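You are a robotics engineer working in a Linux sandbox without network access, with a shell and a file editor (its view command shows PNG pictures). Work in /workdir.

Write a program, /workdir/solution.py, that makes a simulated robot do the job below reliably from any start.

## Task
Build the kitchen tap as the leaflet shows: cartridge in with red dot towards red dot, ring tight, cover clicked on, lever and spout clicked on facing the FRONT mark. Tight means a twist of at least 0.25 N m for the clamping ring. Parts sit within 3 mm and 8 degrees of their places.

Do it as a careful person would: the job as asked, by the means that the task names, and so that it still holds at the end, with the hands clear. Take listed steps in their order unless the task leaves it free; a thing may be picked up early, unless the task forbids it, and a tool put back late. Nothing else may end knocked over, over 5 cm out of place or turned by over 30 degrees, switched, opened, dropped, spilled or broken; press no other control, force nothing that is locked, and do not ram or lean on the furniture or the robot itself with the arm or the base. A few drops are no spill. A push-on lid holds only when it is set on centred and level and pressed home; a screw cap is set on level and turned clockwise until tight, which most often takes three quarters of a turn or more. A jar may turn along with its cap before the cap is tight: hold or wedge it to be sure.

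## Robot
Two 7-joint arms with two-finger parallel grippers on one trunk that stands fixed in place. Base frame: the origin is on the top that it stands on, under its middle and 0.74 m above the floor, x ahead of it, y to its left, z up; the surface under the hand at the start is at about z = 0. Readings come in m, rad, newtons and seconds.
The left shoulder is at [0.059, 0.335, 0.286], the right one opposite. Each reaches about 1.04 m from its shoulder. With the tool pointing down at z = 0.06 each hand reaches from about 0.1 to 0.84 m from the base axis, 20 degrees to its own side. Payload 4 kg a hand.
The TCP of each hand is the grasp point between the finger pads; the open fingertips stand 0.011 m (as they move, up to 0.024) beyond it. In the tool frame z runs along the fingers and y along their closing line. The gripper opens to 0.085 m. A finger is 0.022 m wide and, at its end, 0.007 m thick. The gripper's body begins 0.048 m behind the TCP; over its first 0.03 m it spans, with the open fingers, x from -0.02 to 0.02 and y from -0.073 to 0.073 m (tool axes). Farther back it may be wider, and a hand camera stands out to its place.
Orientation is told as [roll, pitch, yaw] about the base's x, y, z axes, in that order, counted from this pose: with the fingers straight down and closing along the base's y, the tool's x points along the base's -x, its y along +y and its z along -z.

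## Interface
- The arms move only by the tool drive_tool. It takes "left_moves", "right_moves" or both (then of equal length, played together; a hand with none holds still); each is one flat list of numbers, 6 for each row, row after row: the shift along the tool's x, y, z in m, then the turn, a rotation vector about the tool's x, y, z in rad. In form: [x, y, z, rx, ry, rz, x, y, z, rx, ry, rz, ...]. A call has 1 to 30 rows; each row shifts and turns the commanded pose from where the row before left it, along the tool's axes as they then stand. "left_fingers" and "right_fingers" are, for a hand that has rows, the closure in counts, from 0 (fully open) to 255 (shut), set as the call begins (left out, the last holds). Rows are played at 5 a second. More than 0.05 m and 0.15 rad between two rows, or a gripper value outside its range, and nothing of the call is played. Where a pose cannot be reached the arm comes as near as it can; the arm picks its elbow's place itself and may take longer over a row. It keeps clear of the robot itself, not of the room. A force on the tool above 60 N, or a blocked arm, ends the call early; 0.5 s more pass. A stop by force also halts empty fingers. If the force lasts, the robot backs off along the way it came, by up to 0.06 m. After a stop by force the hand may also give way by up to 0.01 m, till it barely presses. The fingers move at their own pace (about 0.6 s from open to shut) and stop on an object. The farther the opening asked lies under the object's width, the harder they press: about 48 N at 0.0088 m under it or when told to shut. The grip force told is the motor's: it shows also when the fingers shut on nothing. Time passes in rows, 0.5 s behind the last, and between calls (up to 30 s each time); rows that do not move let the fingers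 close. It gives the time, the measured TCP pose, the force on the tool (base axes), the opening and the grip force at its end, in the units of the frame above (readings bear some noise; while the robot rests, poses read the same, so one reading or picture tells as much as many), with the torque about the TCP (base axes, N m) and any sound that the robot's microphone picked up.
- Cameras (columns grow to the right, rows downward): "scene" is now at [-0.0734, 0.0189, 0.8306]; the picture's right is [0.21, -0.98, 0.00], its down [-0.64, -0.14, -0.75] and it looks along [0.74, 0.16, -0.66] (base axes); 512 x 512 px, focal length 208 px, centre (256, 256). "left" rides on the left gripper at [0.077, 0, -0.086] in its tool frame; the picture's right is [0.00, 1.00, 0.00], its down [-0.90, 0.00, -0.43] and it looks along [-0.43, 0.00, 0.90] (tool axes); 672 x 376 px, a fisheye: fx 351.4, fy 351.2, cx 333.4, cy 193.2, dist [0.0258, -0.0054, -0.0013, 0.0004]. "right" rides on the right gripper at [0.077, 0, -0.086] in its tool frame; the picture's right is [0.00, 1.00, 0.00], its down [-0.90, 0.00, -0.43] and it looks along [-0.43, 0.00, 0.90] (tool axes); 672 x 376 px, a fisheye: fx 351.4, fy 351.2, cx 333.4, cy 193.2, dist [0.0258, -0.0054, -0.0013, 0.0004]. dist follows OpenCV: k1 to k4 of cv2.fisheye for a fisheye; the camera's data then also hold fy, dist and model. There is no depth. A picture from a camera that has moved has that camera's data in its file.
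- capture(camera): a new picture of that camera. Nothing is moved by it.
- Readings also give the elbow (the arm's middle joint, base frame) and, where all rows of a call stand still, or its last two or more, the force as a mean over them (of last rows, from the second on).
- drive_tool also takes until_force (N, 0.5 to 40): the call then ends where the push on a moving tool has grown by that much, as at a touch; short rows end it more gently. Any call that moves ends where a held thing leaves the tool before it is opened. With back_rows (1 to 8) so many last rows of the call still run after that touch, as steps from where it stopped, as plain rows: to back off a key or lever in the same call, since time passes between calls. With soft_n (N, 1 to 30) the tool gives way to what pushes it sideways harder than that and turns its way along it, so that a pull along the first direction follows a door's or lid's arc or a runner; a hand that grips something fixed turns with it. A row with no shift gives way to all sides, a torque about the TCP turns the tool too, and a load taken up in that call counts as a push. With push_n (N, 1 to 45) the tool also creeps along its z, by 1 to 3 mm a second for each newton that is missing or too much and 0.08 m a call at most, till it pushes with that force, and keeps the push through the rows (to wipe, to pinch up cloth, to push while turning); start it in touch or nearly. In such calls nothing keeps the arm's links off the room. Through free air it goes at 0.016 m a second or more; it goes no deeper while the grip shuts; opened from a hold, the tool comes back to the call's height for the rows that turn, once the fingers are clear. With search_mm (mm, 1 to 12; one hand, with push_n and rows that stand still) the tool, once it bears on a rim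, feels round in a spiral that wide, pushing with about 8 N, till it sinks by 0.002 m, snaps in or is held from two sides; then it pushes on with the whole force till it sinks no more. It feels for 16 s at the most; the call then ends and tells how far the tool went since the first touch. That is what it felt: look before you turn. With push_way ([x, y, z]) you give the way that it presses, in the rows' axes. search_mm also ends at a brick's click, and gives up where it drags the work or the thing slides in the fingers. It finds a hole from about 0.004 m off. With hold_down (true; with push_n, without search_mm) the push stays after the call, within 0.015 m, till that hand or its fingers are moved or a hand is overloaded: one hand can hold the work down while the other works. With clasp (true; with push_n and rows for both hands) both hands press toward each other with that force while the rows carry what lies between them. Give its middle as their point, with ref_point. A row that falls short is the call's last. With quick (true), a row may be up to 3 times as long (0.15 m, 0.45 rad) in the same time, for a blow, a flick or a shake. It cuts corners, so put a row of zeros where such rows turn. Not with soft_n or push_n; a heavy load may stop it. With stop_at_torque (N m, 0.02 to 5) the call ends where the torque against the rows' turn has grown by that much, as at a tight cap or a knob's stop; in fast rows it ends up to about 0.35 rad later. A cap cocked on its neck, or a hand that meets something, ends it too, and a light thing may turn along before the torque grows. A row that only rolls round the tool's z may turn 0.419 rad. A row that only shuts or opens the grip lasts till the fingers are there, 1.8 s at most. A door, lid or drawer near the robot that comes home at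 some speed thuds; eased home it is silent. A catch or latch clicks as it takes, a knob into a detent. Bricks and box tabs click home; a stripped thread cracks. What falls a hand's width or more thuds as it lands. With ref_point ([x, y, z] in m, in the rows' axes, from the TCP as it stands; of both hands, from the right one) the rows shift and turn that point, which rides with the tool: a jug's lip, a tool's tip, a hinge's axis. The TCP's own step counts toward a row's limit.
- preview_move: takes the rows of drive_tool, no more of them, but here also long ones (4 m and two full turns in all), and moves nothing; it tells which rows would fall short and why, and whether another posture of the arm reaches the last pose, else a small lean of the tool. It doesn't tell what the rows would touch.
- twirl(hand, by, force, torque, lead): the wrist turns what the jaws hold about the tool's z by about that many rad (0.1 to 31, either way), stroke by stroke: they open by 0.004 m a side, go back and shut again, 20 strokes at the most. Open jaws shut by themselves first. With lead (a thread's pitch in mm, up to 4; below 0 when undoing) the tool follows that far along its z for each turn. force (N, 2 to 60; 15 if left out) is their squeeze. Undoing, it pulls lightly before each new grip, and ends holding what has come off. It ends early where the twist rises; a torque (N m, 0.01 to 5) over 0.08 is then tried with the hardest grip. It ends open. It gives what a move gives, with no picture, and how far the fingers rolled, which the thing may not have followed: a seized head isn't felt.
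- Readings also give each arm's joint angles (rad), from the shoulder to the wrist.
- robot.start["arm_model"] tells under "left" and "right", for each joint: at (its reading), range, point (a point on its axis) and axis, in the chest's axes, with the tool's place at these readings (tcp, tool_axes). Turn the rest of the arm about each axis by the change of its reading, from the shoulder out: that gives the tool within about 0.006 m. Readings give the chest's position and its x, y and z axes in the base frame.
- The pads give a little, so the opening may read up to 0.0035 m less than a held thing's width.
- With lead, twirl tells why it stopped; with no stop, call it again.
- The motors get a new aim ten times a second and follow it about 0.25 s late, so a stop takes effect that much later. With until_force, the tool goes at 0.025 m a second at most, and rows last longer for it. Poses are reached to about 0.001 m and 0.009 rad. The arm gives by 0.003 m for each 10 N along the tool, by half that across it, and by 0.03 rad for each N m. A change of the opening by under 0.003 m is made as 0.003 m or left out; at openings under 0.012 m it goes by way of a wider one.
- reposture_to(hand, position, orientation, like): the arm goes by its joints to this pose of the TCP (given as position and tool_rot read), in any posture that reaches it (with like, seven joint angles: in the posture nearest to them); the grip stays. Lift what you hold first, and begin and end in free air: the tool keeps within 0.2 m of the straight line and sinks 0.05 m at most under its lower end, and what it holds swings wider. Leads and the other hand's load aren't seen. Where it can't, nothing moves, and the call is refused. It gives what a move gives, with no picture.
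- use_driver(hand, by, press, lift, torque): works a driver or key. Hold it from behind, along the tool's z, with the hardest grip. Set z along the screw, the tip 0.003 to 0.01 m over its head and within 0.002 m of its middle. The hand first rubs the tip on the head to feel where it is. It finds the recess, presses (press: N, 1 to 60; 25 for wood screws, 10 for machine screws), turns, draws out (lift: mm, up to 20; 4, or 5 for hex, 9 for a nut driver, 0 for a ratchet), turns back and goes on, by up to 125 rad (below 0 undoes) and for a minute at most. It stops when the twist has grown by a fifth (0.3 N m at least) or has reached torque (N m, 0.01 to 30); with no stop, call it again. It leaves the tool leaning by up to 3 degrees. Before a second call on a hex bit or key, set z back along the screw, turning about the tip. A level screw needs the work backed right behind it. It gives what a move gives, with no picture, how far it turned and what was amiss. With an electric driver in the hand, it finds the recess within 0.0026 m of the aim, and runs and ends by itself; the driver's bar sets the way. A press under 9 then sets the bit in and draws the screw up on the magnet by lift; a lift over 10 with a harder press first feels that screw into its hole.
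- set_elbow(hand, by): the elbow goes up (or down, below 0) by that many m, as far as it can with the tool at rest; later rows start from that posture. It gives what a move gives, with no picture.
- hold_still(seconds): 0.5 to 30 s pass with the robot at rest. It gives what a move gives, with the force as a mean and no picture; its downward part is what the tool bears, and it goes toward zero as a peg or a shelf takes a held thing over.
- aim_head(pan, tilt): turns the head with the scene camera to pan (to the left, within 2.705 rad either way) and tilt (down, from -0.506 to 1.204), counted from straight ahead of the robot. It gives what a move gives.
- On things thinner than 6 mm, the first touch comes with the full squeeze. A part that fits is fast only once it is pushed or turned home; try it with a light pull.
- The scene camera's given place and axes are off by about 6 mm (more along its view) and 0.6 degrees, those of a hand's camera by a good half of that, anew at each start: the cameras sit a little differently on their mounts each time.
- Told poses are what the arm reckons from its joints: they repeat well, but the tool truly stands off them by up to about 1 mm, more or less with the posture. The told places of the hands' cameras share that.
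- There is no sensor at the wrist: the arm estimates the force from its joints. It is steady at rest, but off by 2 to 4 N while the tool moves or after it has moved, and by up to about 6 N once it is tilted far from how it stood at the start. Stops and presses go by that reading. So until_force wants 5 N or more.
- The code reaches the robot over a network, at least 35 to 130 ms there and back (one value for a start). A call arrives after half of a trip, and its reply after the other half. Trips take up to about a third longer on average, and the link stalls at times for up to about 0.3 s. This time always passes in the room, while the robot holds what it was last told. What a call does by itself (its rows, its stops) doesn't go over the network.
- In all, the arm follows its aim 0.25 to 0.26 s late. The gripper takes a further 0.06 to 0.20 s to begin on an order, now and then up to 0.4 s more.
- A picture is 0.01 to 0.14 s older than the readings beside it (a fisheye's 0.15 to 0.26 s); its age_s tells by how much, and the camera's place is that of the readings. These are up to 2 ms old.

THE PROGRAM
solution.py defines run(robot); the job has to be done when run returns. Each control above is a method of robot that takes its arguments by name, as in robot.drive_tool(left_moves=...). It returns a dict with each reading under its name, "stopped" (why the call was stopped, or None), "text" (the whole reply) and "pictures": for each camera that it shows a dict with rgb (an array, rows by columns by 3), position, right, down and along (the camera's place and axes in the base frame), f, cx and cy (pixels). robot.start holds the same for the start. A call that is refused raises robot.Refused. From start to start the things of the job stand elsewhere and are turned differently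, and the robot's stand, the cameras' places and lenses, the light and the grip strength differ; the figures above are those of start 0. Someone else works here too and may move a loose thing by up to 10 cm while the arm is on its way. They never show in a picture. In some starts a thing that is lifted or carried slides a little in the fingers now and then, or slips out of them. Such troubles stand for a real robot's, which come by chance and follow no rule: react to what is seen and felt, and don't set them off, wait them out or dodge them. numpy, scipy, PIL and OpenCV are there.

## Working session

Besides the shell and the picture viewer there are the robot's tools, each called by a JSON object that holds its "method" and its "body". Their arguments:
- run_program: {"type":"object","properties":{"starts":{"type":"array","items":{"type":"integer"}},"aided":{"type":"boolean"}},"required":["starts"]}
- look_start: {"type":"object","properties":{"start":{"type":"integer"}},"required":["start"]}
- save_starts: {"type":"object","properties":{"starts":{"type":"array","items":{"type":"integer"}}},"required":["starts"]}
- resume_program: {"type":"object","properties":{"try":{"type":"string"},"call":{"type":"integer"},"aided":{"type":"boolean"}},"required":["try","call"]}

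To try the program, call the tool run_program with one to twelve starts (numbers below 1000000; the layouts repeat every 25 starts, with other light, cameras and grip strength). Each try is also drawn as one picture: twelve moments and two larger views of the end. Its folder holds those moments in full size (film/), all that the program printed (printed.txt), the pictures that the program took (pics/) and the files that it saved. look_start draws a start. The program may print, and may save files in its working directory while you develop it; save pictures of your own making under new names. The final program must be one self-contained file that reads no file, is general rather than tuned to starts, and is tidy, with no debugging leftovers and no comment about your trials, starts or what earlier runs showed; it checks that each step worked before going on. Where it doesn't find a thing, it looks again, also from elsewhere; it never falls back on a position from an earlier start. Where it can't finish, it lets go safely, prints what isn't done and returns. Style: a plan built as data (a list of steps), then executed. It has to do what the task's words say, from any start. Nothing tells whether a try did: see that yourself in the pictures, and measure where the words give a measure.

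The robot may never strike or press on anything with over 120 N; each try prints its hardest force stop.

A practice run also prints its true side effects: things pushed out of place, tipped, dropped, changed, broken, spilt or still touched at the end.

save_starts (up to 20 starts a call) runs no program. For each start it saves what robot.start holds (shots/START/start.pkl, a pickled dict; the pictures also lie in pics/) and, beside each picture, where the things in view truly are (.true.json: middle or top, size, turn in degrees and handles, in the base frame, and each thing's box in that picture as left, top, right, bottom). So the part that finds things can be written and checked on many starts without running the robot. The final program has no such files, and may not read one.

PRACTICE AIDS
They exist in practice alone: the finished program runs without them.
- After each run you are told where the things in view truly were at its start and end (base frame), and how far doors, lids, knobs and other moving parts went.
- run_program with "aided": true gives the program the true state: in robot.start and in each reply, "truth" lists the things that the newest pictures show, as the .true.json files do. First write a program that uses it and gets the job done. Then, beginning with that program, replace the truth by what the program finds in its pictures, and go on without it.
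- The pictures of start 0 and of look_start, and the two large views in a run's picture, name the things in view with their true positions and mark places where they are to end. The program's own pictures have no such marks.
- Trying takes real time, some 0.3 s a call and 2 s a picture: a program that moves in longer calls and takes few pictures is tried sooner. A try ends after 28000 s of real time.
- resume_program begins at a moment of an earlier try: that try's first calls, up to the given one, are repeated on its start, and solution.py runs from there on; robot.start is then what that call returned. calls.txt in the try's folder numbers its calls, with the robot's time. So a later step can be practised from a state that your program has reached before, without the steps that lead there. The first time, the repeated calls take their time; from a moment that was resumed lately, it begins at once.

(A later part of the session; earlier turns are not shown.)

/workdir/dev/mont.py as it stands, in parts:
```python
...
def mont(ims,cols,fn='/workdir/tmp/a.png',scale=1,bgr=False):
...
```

View /workdir/tmp/a.png

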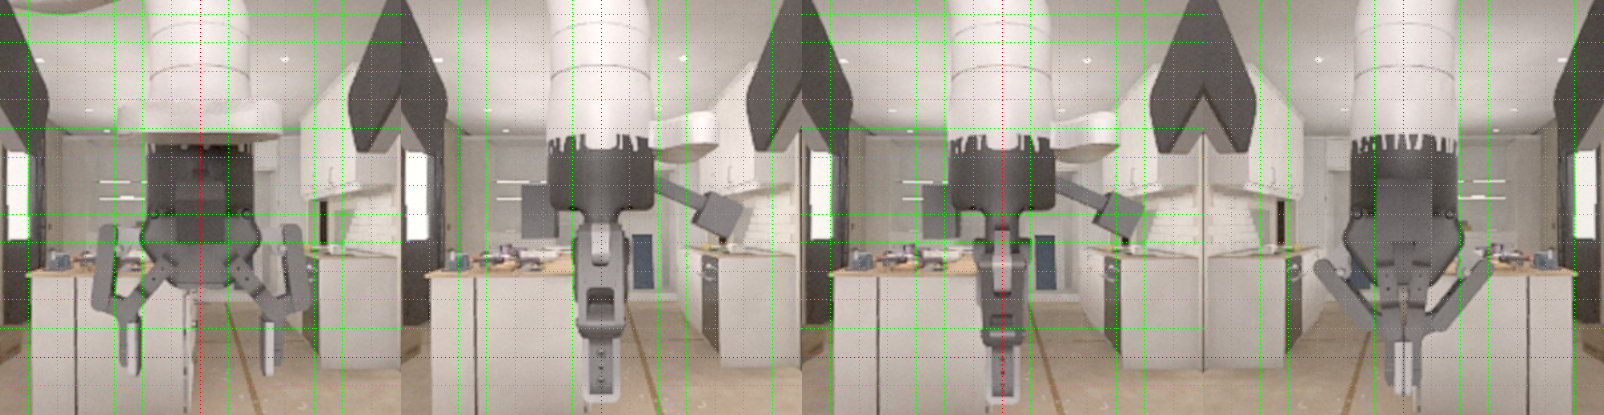

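```bash
cd /workdir; ls; ls dev; wc -l dev/*.py
```

```text
dev
pics
runs
shots
solution.py
start0
tmp
ba.py
base.py
cam.py
e1.py
e2.py
e3.py
e4.py
e5.py
e6.py
e7.py
e8.py
e9.py
kin.py
meas.py
model16.py
mont.py
   32 dev/ba.py
   82 dev/base.py
   30 dev/cam.py
   15 dev/e1.py
   34 dev/e2.py
   12 dev/e3.py
   21 dev/e4.py
   17 dev/e5.py
   30 dev/e6.py
   30 dev/e7.py
   51 dev/e8.py
    8 dev/e9.py
   25 dev/kin.py
   29 dev/meas.py
    1 dev/model16.py
    9 dev/mont.py
  426 total
```

```bash
cd /workdir/dev; cat base.py kin.py cam.py
```

```text
import numpy as np, cv2, pickle
from scipy.spatial.transform import Rotation as Rot
R0=np.diag([-1.,1,-1])
def rz(a): return Rot.from_rotvec([0,0,a]).as_matrix()
def ry(a): return Rot.from_rotvec([0,a,0]).as_matrix()
def wrap(a): return (a+np.pi)%(2*np.pi)-np.pi
def down(yaw,pitch=0): return rz(yaw)@ry(pitch)@R0
class Bot:
    def __init__(s,robot):
        s.r=robot; s.last=robot.start; s.shots=[]; s.loud=False
    def pose(s,h):
        return np.array(s.last[h+'_position']),Rot.from_euler('xyz',s.last[h+'_tool_rot']).as_matrix()@R0
    def yaw(s,h):
        R=s.pose(h)[1]; return np.arctan2(-R[0,1],R[1,1])
    def call(s,name,**k):
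        r=getattr(s.r,name)(**k)
        if 'left_position' in r: s.last=r
        return r
    def rows(s,h,p,R,step=0.04,turn=0.14,spin=None):
        p0,Ra=s.pose(h)
        rv=Rot.from_matrix(R@Ra.T).as_rotvec()
        if spin is not None:
            rest=Rot.from_matrix(rz(-spin)@R@Ra.T).as_rotvec()
        else: spin=0; rest=rv
        n=max(1,int(np.ceil(max(np.linalg.norm(p-p0)/step,(abs(spin)+np.linalg.norm(rest))/turn))))
        out=[];pp,RR=p0,Ra
        for i in range(1,n+1):
            t=i/n; pi=p0+(p-p0)*t; Ri=rz(spin*t)@Rot.from_rotvec(rest*t).as_matrix()@Ra
            out.append(list(RR.T@(pi-pp))+list(Rot.from_matrix(RR.T@Ri).as_rotvec())); pp,RR=pi,Ri
        return out
    def go(s,h,p,yaw=None,pitch=0,step=0.04,turn=0.14,fingers=None,R=None,**k):
        p=np.array(p,float)
        if R is None and yaw is None: R=s.pose(h)[1]
        if R is None: R=down(yaw,pitch)
        yaw=np.arctan2(-R[0,1],R[1,1])
        d=wrap(yaw-s.yaw(h)); q=s.last[h+'_joint angles'][6]; sg=-1 if h=='left' else 1
        if abs(q+sg*d)>2.95: d-=np.sign(d)*2*np.pi
        rows=s.rows(h,p,R,step,turn,d)
        for i in range(0,len(rows),30):
            a={h+'_moves':[float(x) for r in rows[i:i+30] for x in r]}
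            if fingers is not None: a[h+'_fingers']=int(fingers)
            r=s.call('drive_tool',**a,**k)
            if r['stopped']: break
        pe,Re=s.pose(h)
        if s.loud: print('go',h,p.round(4),'err',((pe-p)*1000).round(1),np.degrees(Rot.from_matrix(Re@R.T).as_rotvec()).round(2),'q7',r[h+'_joint angles'][6],'F',r[h+'_ft_force'],'gap',r[h+'_finger_gap'],r['stopped'] or '')
        return r
    def grip(s,h,c,n=1):
        r=s.call('drive_tool',**{h+'_moves':[0.]*6*n,h+'_fingers':int(c)}); print('grip',c,r[h+'_finger_gap'],r[h+'_finger_force'],r[h+'_ft_force']); return r
    def shot(s,h,tag=''):
        r=s.r.capture(camera=h); pic=r['pictures'][h]
        s.shots.append(dict(tag=tag,cam=h,pic=pic,pose=s.pose(h) if h!='scene' else None,truth=r.get('truth')))
        return pic
    def save(s): pickle.dump(s.shots,open('shots.pkl','wb'))
    def truth(s):
        t=s.r.start['truth']
        t=t['things'] if isinstance(t,dict) and 'things' in t else t
        return {x['name']:x for x in t}
CAM=np.array([0.077,0,-0.086]); ALONG=np.array([-0.4305,0,0.9026])
def viewpose(target,dist,yaw,pitch=0,up=0):
    R=down(yaw,pitch); al=ry(up)@ALONG
    return np.array(target)-R@(CAM+al*dist),R
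def tip(gap): return 0.011+np.sqrt(0.05715**2-(gap/2-0.0052)**2)-0.0433
def cnt(gap): return int(np.clip(round(255*(1-gap/0.085)),0,255))
def extra(r):
    return ' | '.join(l for l in r['text'].split('\n') if not l.startswith(('left_','right_','chest','head','t:','left j','right j','hardest')))
def say(b,h,tag,r=None):
    r=r or b.last
    print(f"{tag}: t={r['t']} p={np.round(np.array(r[h+'_position'])*1000,1)} rot={np.degrees(r[h+'_tool_rot']).round(1)} F={r[h+'_ft_force']} T={r[h+'_ft_torque']} gap={r[h+'_finger_gap']*1000:.1f} ff={r[h+'_finger_force']} {extra(r)}")
def fine(b,h,p,yaw=None,R=None,**k):
    b.go(h,p,yaw,R=R,**k); b.call('hold_still',seconds=0.6)
    b.go(h,p,yaw,R=R); b.call('hold_still',seconds=0.6)
def zrows(b,h,dz,n,**k):
    return b.call('drive_tool',**{h+'_moves':[0,0,dz/n,0,0,0]*n},**k)
def state(b,names):
    r=b.r.capture(camera='scene')
    for x in r['truth']:
        if any(n in x['name'] for n in names): print('   truth',x['name'],x['centre'],x['yaw'],x['tilt'])
def repost(b,h,p,yaw,sw=0.25,R=None):
    k=Kin(MODEL,h); R=down(yaw) if R is None else R; sg=1 if h=='left' else -1; az=np.arctan2(p[1]-sg*.33,p[0]-.06); rel=(yaw-az)%(2*np.pi)
    q=k.ik(np.array(p),R,sg*sw,[-sg*az-0.5,0.5,-0.6,1.6,0.3,1.2,sg*(np.pi-rel)])
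    t0=b.last['t']; r=b.call('reposture_to',hand=h,position=[float(x) for x in p],orientation=[float(x) for x in Rot.from_matrix(R@R0).as_euler('xyz')],like=[float(x) for x in q])
    print('repost',round(r['t']-t0,1),'s want',q.round(2),'got',r[h+'_joint angles'],((b.pose(h)[0]-p)*1000).round(1),extra(r))
import numpy as np
from scipy.spatial.transform import Rotation as Rot
class Kin:
    def __init__(s,start,h):
        m=start['arm_model'][h]; A=np.array(start['chest axes']).T; c=np.array(start['chest position'])
        s.at=np.array(m['at']); s.lim=np.array(m['range']); s.pt=c+np.array(m['point'])@A.T; s.ax=np.array(m['axis'])@A.T; s.ax/=np.linalg.norm(s.ax,axis=1,keepdims=True)
        s.tcp=c+A@m['tcp']; s.R=A@np.array(m['tool_axes']).T; s.h=h
    def fk(s,q):
        R=np.eye(3); t=np.zeros(3); P=[];A=[]
        for i in range(7):
            P.append(R@s.pt[i]+t); A.append(R@s.ax[i]); Q=Rot.from_rotvec(s.ax[i]*(q[i]-s.at[i])).as_matrix()
            t=t+R@(s.pt[i]-Q@s.pt[i]); R=R@Q
        return R@s.tcp+t,R@s.R,np.array(P),np.array(A)
    def swivel(s,P):
        u=P[5]-P[1]; u/=np.linalg.norm(u); left=np.cross([0,0,1.],u); left/=np.linalg.norm(left); up=np.cross(u,left); e=P[3]-P[1]
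        return np.arctan2(e@left,e@up)
    def ik(s,p,R,sw,q):
        q=np.array(q,float)
        for it in range(60):
            t,Q,P,A=s.fk(q); s0=s.swivel(P)
            e=np.r_[p-t,Rot.from_matrix(R@Q.T).as_rotvec(),sw-s0]
            if np.abs(e).max()<1e-4: return q
            J=np.vstack([np.cross(A,t-P).T,A.T,[(s.swivel(s.fk(q+1e-4*np.eye(7)[i])[2])-s0)/1e-4 if i<4 else 0 for i in range(7)]])
            d=np.linalg.solve(J.T@J+1e-5*np.eye(7),J.T@e); q+=d*min(1,0.4/np.abs(d).max())
        return None
import numpy as np, cv2
from scipy.spatial.transform import Rotation as Rot
class View:
    def __init__(s,pic,fix=None):
        s.pic=pic; s.rgb=pic['rgb']; s.setfix(np.zeros(6) if fix is None else fix)
    def setfix(s,fix):
        pic=s.pic
        M=np.array([pic['right'],pic['down'],pic['along']]).T; U,_,V=np.linalg.svd(M); M=U@V
        s.p=np.array(pic['position'])+M@fix[:3]; s.R=M@Rot.from_rotvec(fix[3:]).as_matrix(); return s
    def proj(s,P):
        pic=s.pic; c=(np.asarray(P)-s.p)@s.R; x,y,z=c[...,0],c[...,1],c[...,2]
        if 'dist' in pic:
            r=np.hypot(x,y)+1e-12; t=np.arctan2(r,z); k=pic['dist']; t2=t*t
            g=t*(1+t2*(k[0]+t2*(k[1]+t2*(k[2]+t2*k[3]))))/r
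        else: g=1/np.maximum(z,1e-6)
        return np.stack([pic['f']*x*g+pic['cx'],pic.get('fy',pic['f'])*y*g+pic['cy']],-1)
    def ray(s,uv):
        pic=s.pic; uv=np.asarray(uv,float); x=(uv[...,0]-pic['cx'])/pic['f']; y=(uv[...,1]-pic['cy'])/pic.get('fy',pic['f'])
        r=np.hypot(x,y)+1e-12
        if 'dist' in pic:
            k=pic['dist']; t=r.copy()
            for _ in range(6): t2=t*t; t=r/(1+t2*(k[0]+t2*(k[1]+t2*(k[2]+t2*k[3]))))
        else: t=np.arctan(r)
        return np.stack([x/r*np.sin(t),y/r*np.sin(t),np.cos(t)],-1)@s.R.T
    def hit(s,uv,z):
        d=s.ray(uv); return s.p+d*((z-s.p[2])/d[...,2])[...,None]
    def ortho(s,c,half,res,z,yaw=0):
        n=int(round(half/res)); g=np.arange(-n,n+1)*res; X,Y=np.meshgrid(g,-g)
        P=np.stack([c[0]+X*np.cos(yaw)-Y*np.sin(yaw),c[1]+X*np.sin(yaw)+Y*np.cos(yaw),X*0+z],-1); uv=s.proj(P).astype(np.float32)
        return cv2.remap(s.rgb,uv[...,0],uv[...,1],cv2.INTER_CUBIC)
```

```bash
cd /workdir/dev; cat ba.py meas.py mont.py; cat ../solution.py | tail -120
```

```text
import sys,pickle; sys.path.insert(0,'/workdir/dev')
from cam import *
from scipy.optimize import least_squares
def matches(views,c,z,half=0.14,res=0.0005):
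    sift=cv2.SIFT_create(contrastThreshold=0.02); F=[]
    for v in views:
        o=cv2.cvtColor(v.ortho(c,half,res,z),cv2.COLOR_RGB2GRAY); k,d=sift.detectAndCompute(o,None)
        n=o.shape[0]//2; xy=np.array([p.pt for p in k])-0.25; P=np.c_[c[0]+(xy[:,0]-n)*res,c[1]-(xy[:,1]-n)*res,np.full(len(xy),z)]
        F.append((P,d,v.proj(P)))
    M=[]
    for i in range(len(views)):
        for j in range(i):
            m=cv2.BFMatcher().knnMatch(F[i][1],F[j][1],k=2)
            g=[(a.queryIdx,a.trainIdx) for a,b in m if a.distance<0.7*b.distance and np.linalg.norm(F[i][0][a.queryIdx]-F[j][0][a.trainIdx])<0.015]
            if len(g)>10: g=np.array(g); M.append((i,j,F[i][2][g[:,0]],F[j][2][g[:,1]]))
    return M
def solve(views,M,z0,free_z=True):
    def res(x):
        for v in views: v.setfix(x[:6])
        z=x[6] if free_z else z0
        return np.concatenate([(views[i].hit(a,z)-views[j].hit(b,z))[:,:2].ravel() for i,j,a,b in M])*1000
    r=least_squares(res,np.r_[np.zeros(6),z0],loss='soft_l1',f_scale=1.0,x_scale=[1e-3]*3+[3e-3]*3+[1e-3])
    r=least_squares(res,r.x,loss='cauchy',f_scale=0.4,x_scale=[1e-3]*3+[3e-3]*3+[1e-3])
    return r.x,np.median(np.abs(r.fun))
if __name__=='__main__':
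    S=pickle.load(open('runs/005_start16/shots.pkl','rb'))
    V=[View(s['pic']) for s in S[13:23]]
    M=matches(V,[0.507,-0.007],0.03); print([(i,j,len(a)) for i,j,a,b in M])
    x,e=solve(V,M,0.03); print(x[:3]*1000,np.degrees(x[3:6]),x[6],e); np.save('tmp/fixL16.npy',x[:6])
    V=[View(s['pic']) for s in S[:13]]
    M=matches(V,[0.48,-0.267],0.009); print([(i,j,len(a)) for i,j,a,b in M])
    x,e=solve(V,M,0.009); print(x[:3]*1000,np.degrees(x[3:6]),x[6],e); np.save('tmp/fixR16.npy',x[:6])
import sys; sys.path.insert(0,'/workdir/dev')
from ba import *
from mont import mont
from scipy.ndimage import map_coordinates, gaussian_filter
np.set_printoptions(precision=2,suppress=True,linewidth=150)
def edges(v,P,Nn,w):
    # P: 3d pts, Nn: 3d normals; returns image pts of strongest edge
    uv=v.proj(P); n=v.proj(P+Nn*1e-4)-uv; n/=np.linalg.norm(n,axis=1,keepdims=True)
    t=np.arange(-w,w+.01,.25); q=uv[:,None]+n[:,None]*t[None,:,None]
    im=gaussian_filter(v.rgb.astype(float),(.6,.6,0))
    g=np.stack([map_coordinates(im[...,c],[q[...,1],q[...,0]],order=1) for c in range(3)],-1)
    d=np.linalg.norm(g[:,4:]-g[:,:-4],axis=-1); k=d.argmax(1); ok=(k>0)&(k<d.shape[1]-1)&(d.max(1)>6)
    return (uv+n*t[2:-2][k][:,None])[ok]
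def circ(V,x,ws=(4,2.5,1.5),free=(0,1,2,3)):
    x=np.array(x,float); a=np.linspace(0,2*np.pi,90,endpoint=False); Nn=np.c_[np.cos(a),np.sin(a),0*a]; free=list(free)
    for w in ws:
        E=[edges(v,x[:3]+Nn*x[3],Nn,w) for v in V]
        def res(y):
            z=x.copy(); z[free]=y
            return np.concatenate([np.linalg.norm(v.hit(e,z[2])[:,:2]-z[:2],axis=1)-z[3] for v,e in zip(V,E)])*1000
        r=least_squares(res,x[free],loss='cauchy',f_scale=0.3,x_scale=1e-3); x[free]=r.x
    return x,np.median(abs(r.fun)),len(r.fun)
def calib(V,c,yaw,z=0.036,free=True):
    a=yaw; E=np.array([[np.cos(a),np.sin(a)],[-np.sin(a),np.cos(a)]]); M2=[]
    for i,j,p,q in matches(V,c,z):
        l=(V[i].hit(p,z)[:,:2]-c)@E.T; k=(abs(l[:,0])<0.095)&(abs(l[:,1])<0.065); M2.append((i,j,p[k],q[k]))
    x,e=solve(V,M2,z,free)
    for v in V: v.setfix(x[:6])
    return x,e
import pickle,sys,cv2,numpy as np
def mont(ims,cols,fn='/workdir/tmp/a.png',scale=1,bgr=False):
    ims=[cv2.resize(np.ascontiguousarray(i),None,fx=scale,fy=scale,interpolation=cv2.INTER_CUBIC) if scale!=1 else i for i in ims]
    h=max(i.shape[0] for i in ims); w=max(i.shape[1] for i in ims)
    rows=-(-len(ims)//cols); out=np.zeros((rows*h,cols*w,3),np.uint8)
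    for k,i in enumerate(ims):
        if i.ndim==2: i=np.dstack([i]*3)
        out[k//cols*h:k//cols*h+i.shape[0],k%cols*w:k%cols*w+i.shape[1]]=i
    cv2.imwrite(fn,out if bgr else out[...,::-1])
import numpy as np
from scipy.spatial.transform import Rotation as Rot
class Kin:
    def __init__(s,start,h):
        m=start['arm_model'][h]; A=np.array(start['chest axes']).T; c=np.array(start['chest position'])
        s.at=np.array(m['at']); s.lim=np.array(m['range']); s.pt=c+np.array(m['point'])@A.T; s.ax=np.array(m['axis'])@A.T; s.ax/=np.linalg.norm(s.ax,axis=1,keepdims=True)
        s.tcp=c+A@m['tcp']; s.R=A@np.array(m['tool_axes']).T; s.h=h
    def fk(s,q):
        R=np.eye(3); t=np.zeros(3); P=[];A=[]
        for i in range(7):
            P.append(R@s.pt[i]+t); A.append(R@s.ax[i]); Q=Rot.from_rotvec(s.ax[i]*(q[i]-s.at[i])).as_matrix()
            t=t+R@(s.pt[i]-Q@s.pt[i]); R=R@Q
        return R@s.tcp+t,R@s.R,np.array(P),np.array(A)
    def swivel(s,P):
        u=P[5]-P[1]; u/=np.linalg.norm(u); left=np.cross([0,0,1.],u); left/=np.linalg.norm(left); up=np.cross(u,left); e=P[3]-P[1]
        return np.arctan2(e@left,e@up)
    def ik(s,p,R,sw,q):
        q=np.array(q,float)
        for it in range(60):
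            t,Q,P,A=s.fk(q); s0=s.swivel(P)
            e=np.r_[p-t,Rot.from_matrix(R@Q.T).as_rotvec(),sw-s0]
            if np.abs(e).max()<1e-4: return q
            J=np.vstack([np.cross(A,t-P).T,A.T,[(s.swivel(s.fk(q+1e-4*np.eye(7)[i])[2])-s0)/1e-4 if i<4 else 0 for i in range(7)]])
            d=np.linalg.solve(J.T@J+1e-5*np.eye(7),J.T@e); q+=d*min(1,0.4/np.abs(d).max())
        return None
import numpy as np, cv2, pickle
from scipy.spatial.transform import Rotation as Rot
R0=np.diag([-1.,1,-1])
def rz(a): return Rot.from_rotvec([0,0,a]).as_matrix()
def ry(a): return Rot.from_rotvec([0,a,0]).as_matrix()
def wrap(a): return (a+np.pi)%(2*np.pi)-np.pi
def down(yaw,pitch=0): return rz(yaw)@ry(pitch)@R0
class Bot:
    def __init__(s,robot):
        s.r=robot; s.last=robot.start; s.shots=[]; s.loud=False
    def pose(s,h):
        return np.array(s.last[h+'_position']),Rot.from_euler('xyz',s.last[h+'_tool_rot']).as_matrix()@R0
    def yaw(s,h):
        R=s.pose(h)[1]; return np.arctan2(-R[0,1],R[1,1])
    def call(s,name,**k):
        r=getattr(s.r,name)(**k)
        if 'left_position' in r: s.last=r
        return r
    def rows(s,h,p,R,step=0.04,turn=0.14,spin=None):
        p0,Ra=s.pose(h)
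        rv=Rot.from_matrix(R@Ra.T).as_rotvec()
        if spin is not None:
            rest=Rot.from_matrix(rz(-spin)@R@Ra.T).as_rotvec()
        else: spin=0; rest=rv
        n=max(1,int(np.ceil(max(np.linalg.norm(p-p0)/step,(abs(spin)+np.linalg.norm(rest))/turn))))
        out=[];pp,RR=p0,Ra
        for i in range(1,n+1):
            t=i/n; pi=p0+(p-p0)*t; Ri=rz(spin*t)@Rot.from_rotvec(rest*t).as_matrix()@Ra
            out.append(list(RR.T@(pi-pp))+list(Rot.from_matrix(RR.T@Ri).as_rotvec())); pp,RR=pi,Ri
        return out
    def go(s,h,p,yaw=None,pitch=0,step=0.04,turn=0.14,fingers=None,R=None,**k):
        p=np.array(p,float)
        if R is None and yaw is None: R=s.pose(h)[1]
        if R is None: R=down(yaw,pitch)
        yaw=np.arctan2(-R[0,1],R[1,1])
        d=wrap(yaw-s.yaw(h)); q=s.last[h+'_joint angles'][6]; sg=-1 if h=='left' else 1
        if abs(q+sg*d)>2.95: d-=np.sign(d)*2*np.pi
        rows=s.rows(h,p,R,step,turn,d)
        for i in range(0,len(rows),30):
            a={h+'_moves':[float(x) for r in rows[i:i+30] for x in r]}
            if fingers is not None: a[h+'_fingers']=int(fingers)
            r=s.call('drive_tool',**a,**k)
            if r['stopped']: break
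        pe,Re=s.pose(h)
        if s.loud: print('go',h,p.round(4),'err',((pe-p)*1000).round(1),np.degrees(Rot.from_matrix(Re@R.T).as_rotvec()).round(2),'q7',r[h+'_joint angles'][6],'F',r[h+'_ft_force'],'gap',r[h+'_finger_gap'],r['stopped'] or '')
        return r
    def grip(s,h,c,n=1):
        r=s.call('drive_tool',**{h+'_moves':[0.]*6*n,h+'_fingers':int(c)}); print('grip',c,r[h+'_finger_gap'],r[h+'_finger_force'],r[h+'_ft_force']); return r
    def shot(s,h,tag=''):
        r=s.r.capture(camera=h); pic=r['pictures'][h]
        s.shots.append(dict(tag=tag,cam=h,pic=pic,pose=s.pose(h) if h!='scene' else None,truth=r.get('truth')))
        return pic
    def save(s): pickle.dump(s.shots,open('shots.pkl','wb'))
    def truth(s):
        t=s.r.start['truth']
        t=t['things'] if isinstance(t,dict) and 'things' in t else t
        return {x['name']:x for x in t}
CAM=np.array([0.077,0,-0.086]); ALONG=np.array([-0.4305,0,0.9026])
def viewpose(target,dist,yaw,pitch=0,up=0):
    R=down(yaw,pitch); al=ry(up)@ALONG
    return np.array(target)-R@(CAM+al*dist),R
def tip(gap): return 0.011+np.sqrt(0.05715**2-(gap/2-0.0052)**2)-0.0433
def cnt(gap): return int(np.clip(round(255*(1-gap/0.085)),0,255))
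def extra(r):
    return ' | '.join(l for l in r['text'].split('\n') if not l.startswith(('left_','right_','chest','head','t:','left j','right j','hardest')))
def say(b,h,tag,r=None):
    r=r or b.last
    print(f"{tag}: t={r['t']} p={np.round(np.array(r[h+'_position'])*1000,1)} rot={np.degrees(r[h+'_tool_rot']).round(1)} F={r[h+'_ft_force']} T={r[h+'_ft_torque']} gap={r[h+'_finger_gap']*1000:.1f} ff={r[h+'_finger_force']} {extra(r)}")
def fine(b,h,p,yaw=None,R=None,**k):
    b.go(h,p,yaw,R=R,**k); b.call('hold_still',seconds=0.6)
    b.go(h,p,yaw,R=R); b.call('hold_still',seconds=0.6)
def zrows(b,h,dz,n,**k):
    return b.call('drive_tool',**{h+'_moves':[0,0,dz/n,0,0,0]*n},**k)
def state(b,names):
    r=b.r.capture(camera='scene')
    for x in r['truth']:
        if any(n in x['name'] for n in names): print('   truth',x['name'],x['centre'],x['yaw'],x['tilt'])
def repost(b,h,p,yaw,sw=0.25,R=None):
    k=Kin(b.r.start,h); R=down(yaw) if R is None else R; sg=1 if h=='left' else -1; az=np.arctan2(p[1]-sg*.33,p[0]-.06); rel=(yaw-az)%(2*np.pi)
    q=k.ik(np.array(p),R,sg*sw,[-sg*az-0.5,0.5,-0.6,1.6,0.3,1.2,sg*(np.pi-rel)])
    t0=b.last['t']; r=b.call('reposture_to',hand=h,position=[float(x) for x in p],orientation=[float(x) for x in Rot.from_matrix(R@R0).as_euler('xyz')],like=[float(x) for x in q])
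    if extra(r): print(extra(r))
def run(robot):
    b=Bot(robot)
    repost(b,'left',[0.5,0.25,0.38],np.radians(-90+360))
    R=rz(-np.pi/2)@ry(-1.1)@R0
    p,_=viewpose([0.55,-0.2,0.42],0.3,-np.pi/2,-1.1); b.go('left',p,R=R)
    for yaw,c in ((-90,0),(-180,0),(-180,cnt(0.03)),(-270,255)):
        b.go('right',[0.55,-0.2,0.33],np.radians(yaw),fingers=c); b.call('hold_still',seconds=1); b.shot('left'); b.shots[-1]['other']=b.pose('right')
    b.save()
```

```bash
cd /workdir; ls shots/6 shots/6/pics; python -c "
import sys; sys.path.insert(0,'dev')
from mont import *
import pickle
ims=[pickle.load(open(f'shots/{n}/start.pkl','rb'))['pictures']['scene']['rgb'] for n in (0,3,6,23)]
mont(ims,2,scale=1.5)
S=pickle.load(open('runs/008_start41/shots.pkl','rb'))
print([(i,s['tag'],s['cam']) for i,s in enumerate(S)])
"; cat shots/6/pics/000_scene.true.json | head -c 2500
```

```text
shots/6:
pics
start.pkl

shots/6/pics:
000_left.json
000_left.png
000_left.true.json
000_right.json
000_right.png
000_right.true.json
000_scene.json
000_scene.png
000_scene.true.json
[(0, 'tap cartridge', 'right'), (1, 'tap cartridge', 'right'), (2, 'tap cartridge', 'right'), (3, 'tap cartridge', 'right'), (4, 'tap cartridge', 'right'), (5, 'clamping ring', 'right'), (6, 'clamping ring', 'right'), (7, 'clamping ring', 'right'), (8, 'clamping ring', 'right'), (9, 'clamping ring', 'right'), (10, 'tap cover', 'right'), (11, 'tap cover', 'right'), (12, 'tap cover', 'right'), (13, 'tap cover', 'right'), (14, 'tap cover', 'right'), (15, 'slab', 'right'), (16, 'slab', 'right'), (17, 'slab', 'right'), (18, 'slab', 'right'), (19, 'slab', 'right'), (20, 'slab', 'left'), (21, 'slab', 'left'), (22, 'slab', 'left'), (23, 'slab', 'left'), (24, 'slab', 'left'), (25, 'lever', 'left'), (26, 'lever', 'left'), (27, 'lever',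 'left'), (28, 'lever', 'left'), (29, 'spout', 'left'), (30, 'spout', 'left'), (31, 'spout', 'left'), (32, 'spout', 'left'), (33, 'spout', 'left'), (34, 'spout', 'left')]
{"time_s": 0.0, "things": [{"name": "tap slab", "centre": [0.441, 0.07, 0.047], "size": [0.21, 0.15, 0.094], "yaw": 133.0, "tilt": 0, "foot_top_z": [0.0, 0.094], "box": [226, 228, 283, 276]}, {"name": "tap cartridge", "centre": [0.224, -0.129, 0.035], "size": [0.035, 0.035, 0.077], "yaw": -4.0, "tilt": 73, "foot_top_z": [0.0, 0.07], "box": [290, 294, 309, 305]}, {"name": "clamping ring", "centre": [0.29, -0.131, 0.016], "size": [0.046, 0.046, 0.014], "yaw": -164.0, "tilt": 0, "foot_top_z": [0.009, 0.023], "box": [293, 280, 305, 292]}, {"name": "tap cover", "centre": [0.213, -0.09, 0.018], "size": [0.052, 0.052, 0.018], "yaw": 47.0, "tilt": 0, "foot_top_z": [0.009, 0.027], "box": [282, 296, 295, 310]}, {"name": "tap lever", "centre": [0.581, 0.231, 0.029], "size": [0.026, 0.103, 0.023], "yaw": 52.0, "tilt": 2, "foot_top_z": [0.015, 0.042], "box": [215, 216, 234, 232]}, {"name": "tap spout", "centre": [0.646, 0.295, 0.08], "size": [0.03, 0.154, 0.144], "yaw": 52.0, "tilt": 3, "foot_top_z": [0.005, 0.156], "box": [200, 188, 225, 221]}, {"name": "tap leaflet", "centre": [0.287, 0.284, 0.133], "size": [0.42, 0.193, 0.265], "yaw": 45.0, "tilt": 0, "foot_top_z": [0.0, 0.265], "box": [141, 212, 248, 333]}, {"name": "valve parts board", "centre": [0.246, -0.123, 0.009], "size": [0.19, 0.25, 0.018], "yaw": 47.0, "tilt": 0, "foot_top_z": [0.0, 0.018], "box": [258, 264, 334, 337]}, {"name": "spout parts board", "centre": [0.622, 0.257, 0.018], "size": [0.19, 0.25, 0.035], "yaw": 52.0, "tilt": 0, "foot_top_z": [0.0, 0.035], "box": [191, 198, 253, 245]}]}
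```

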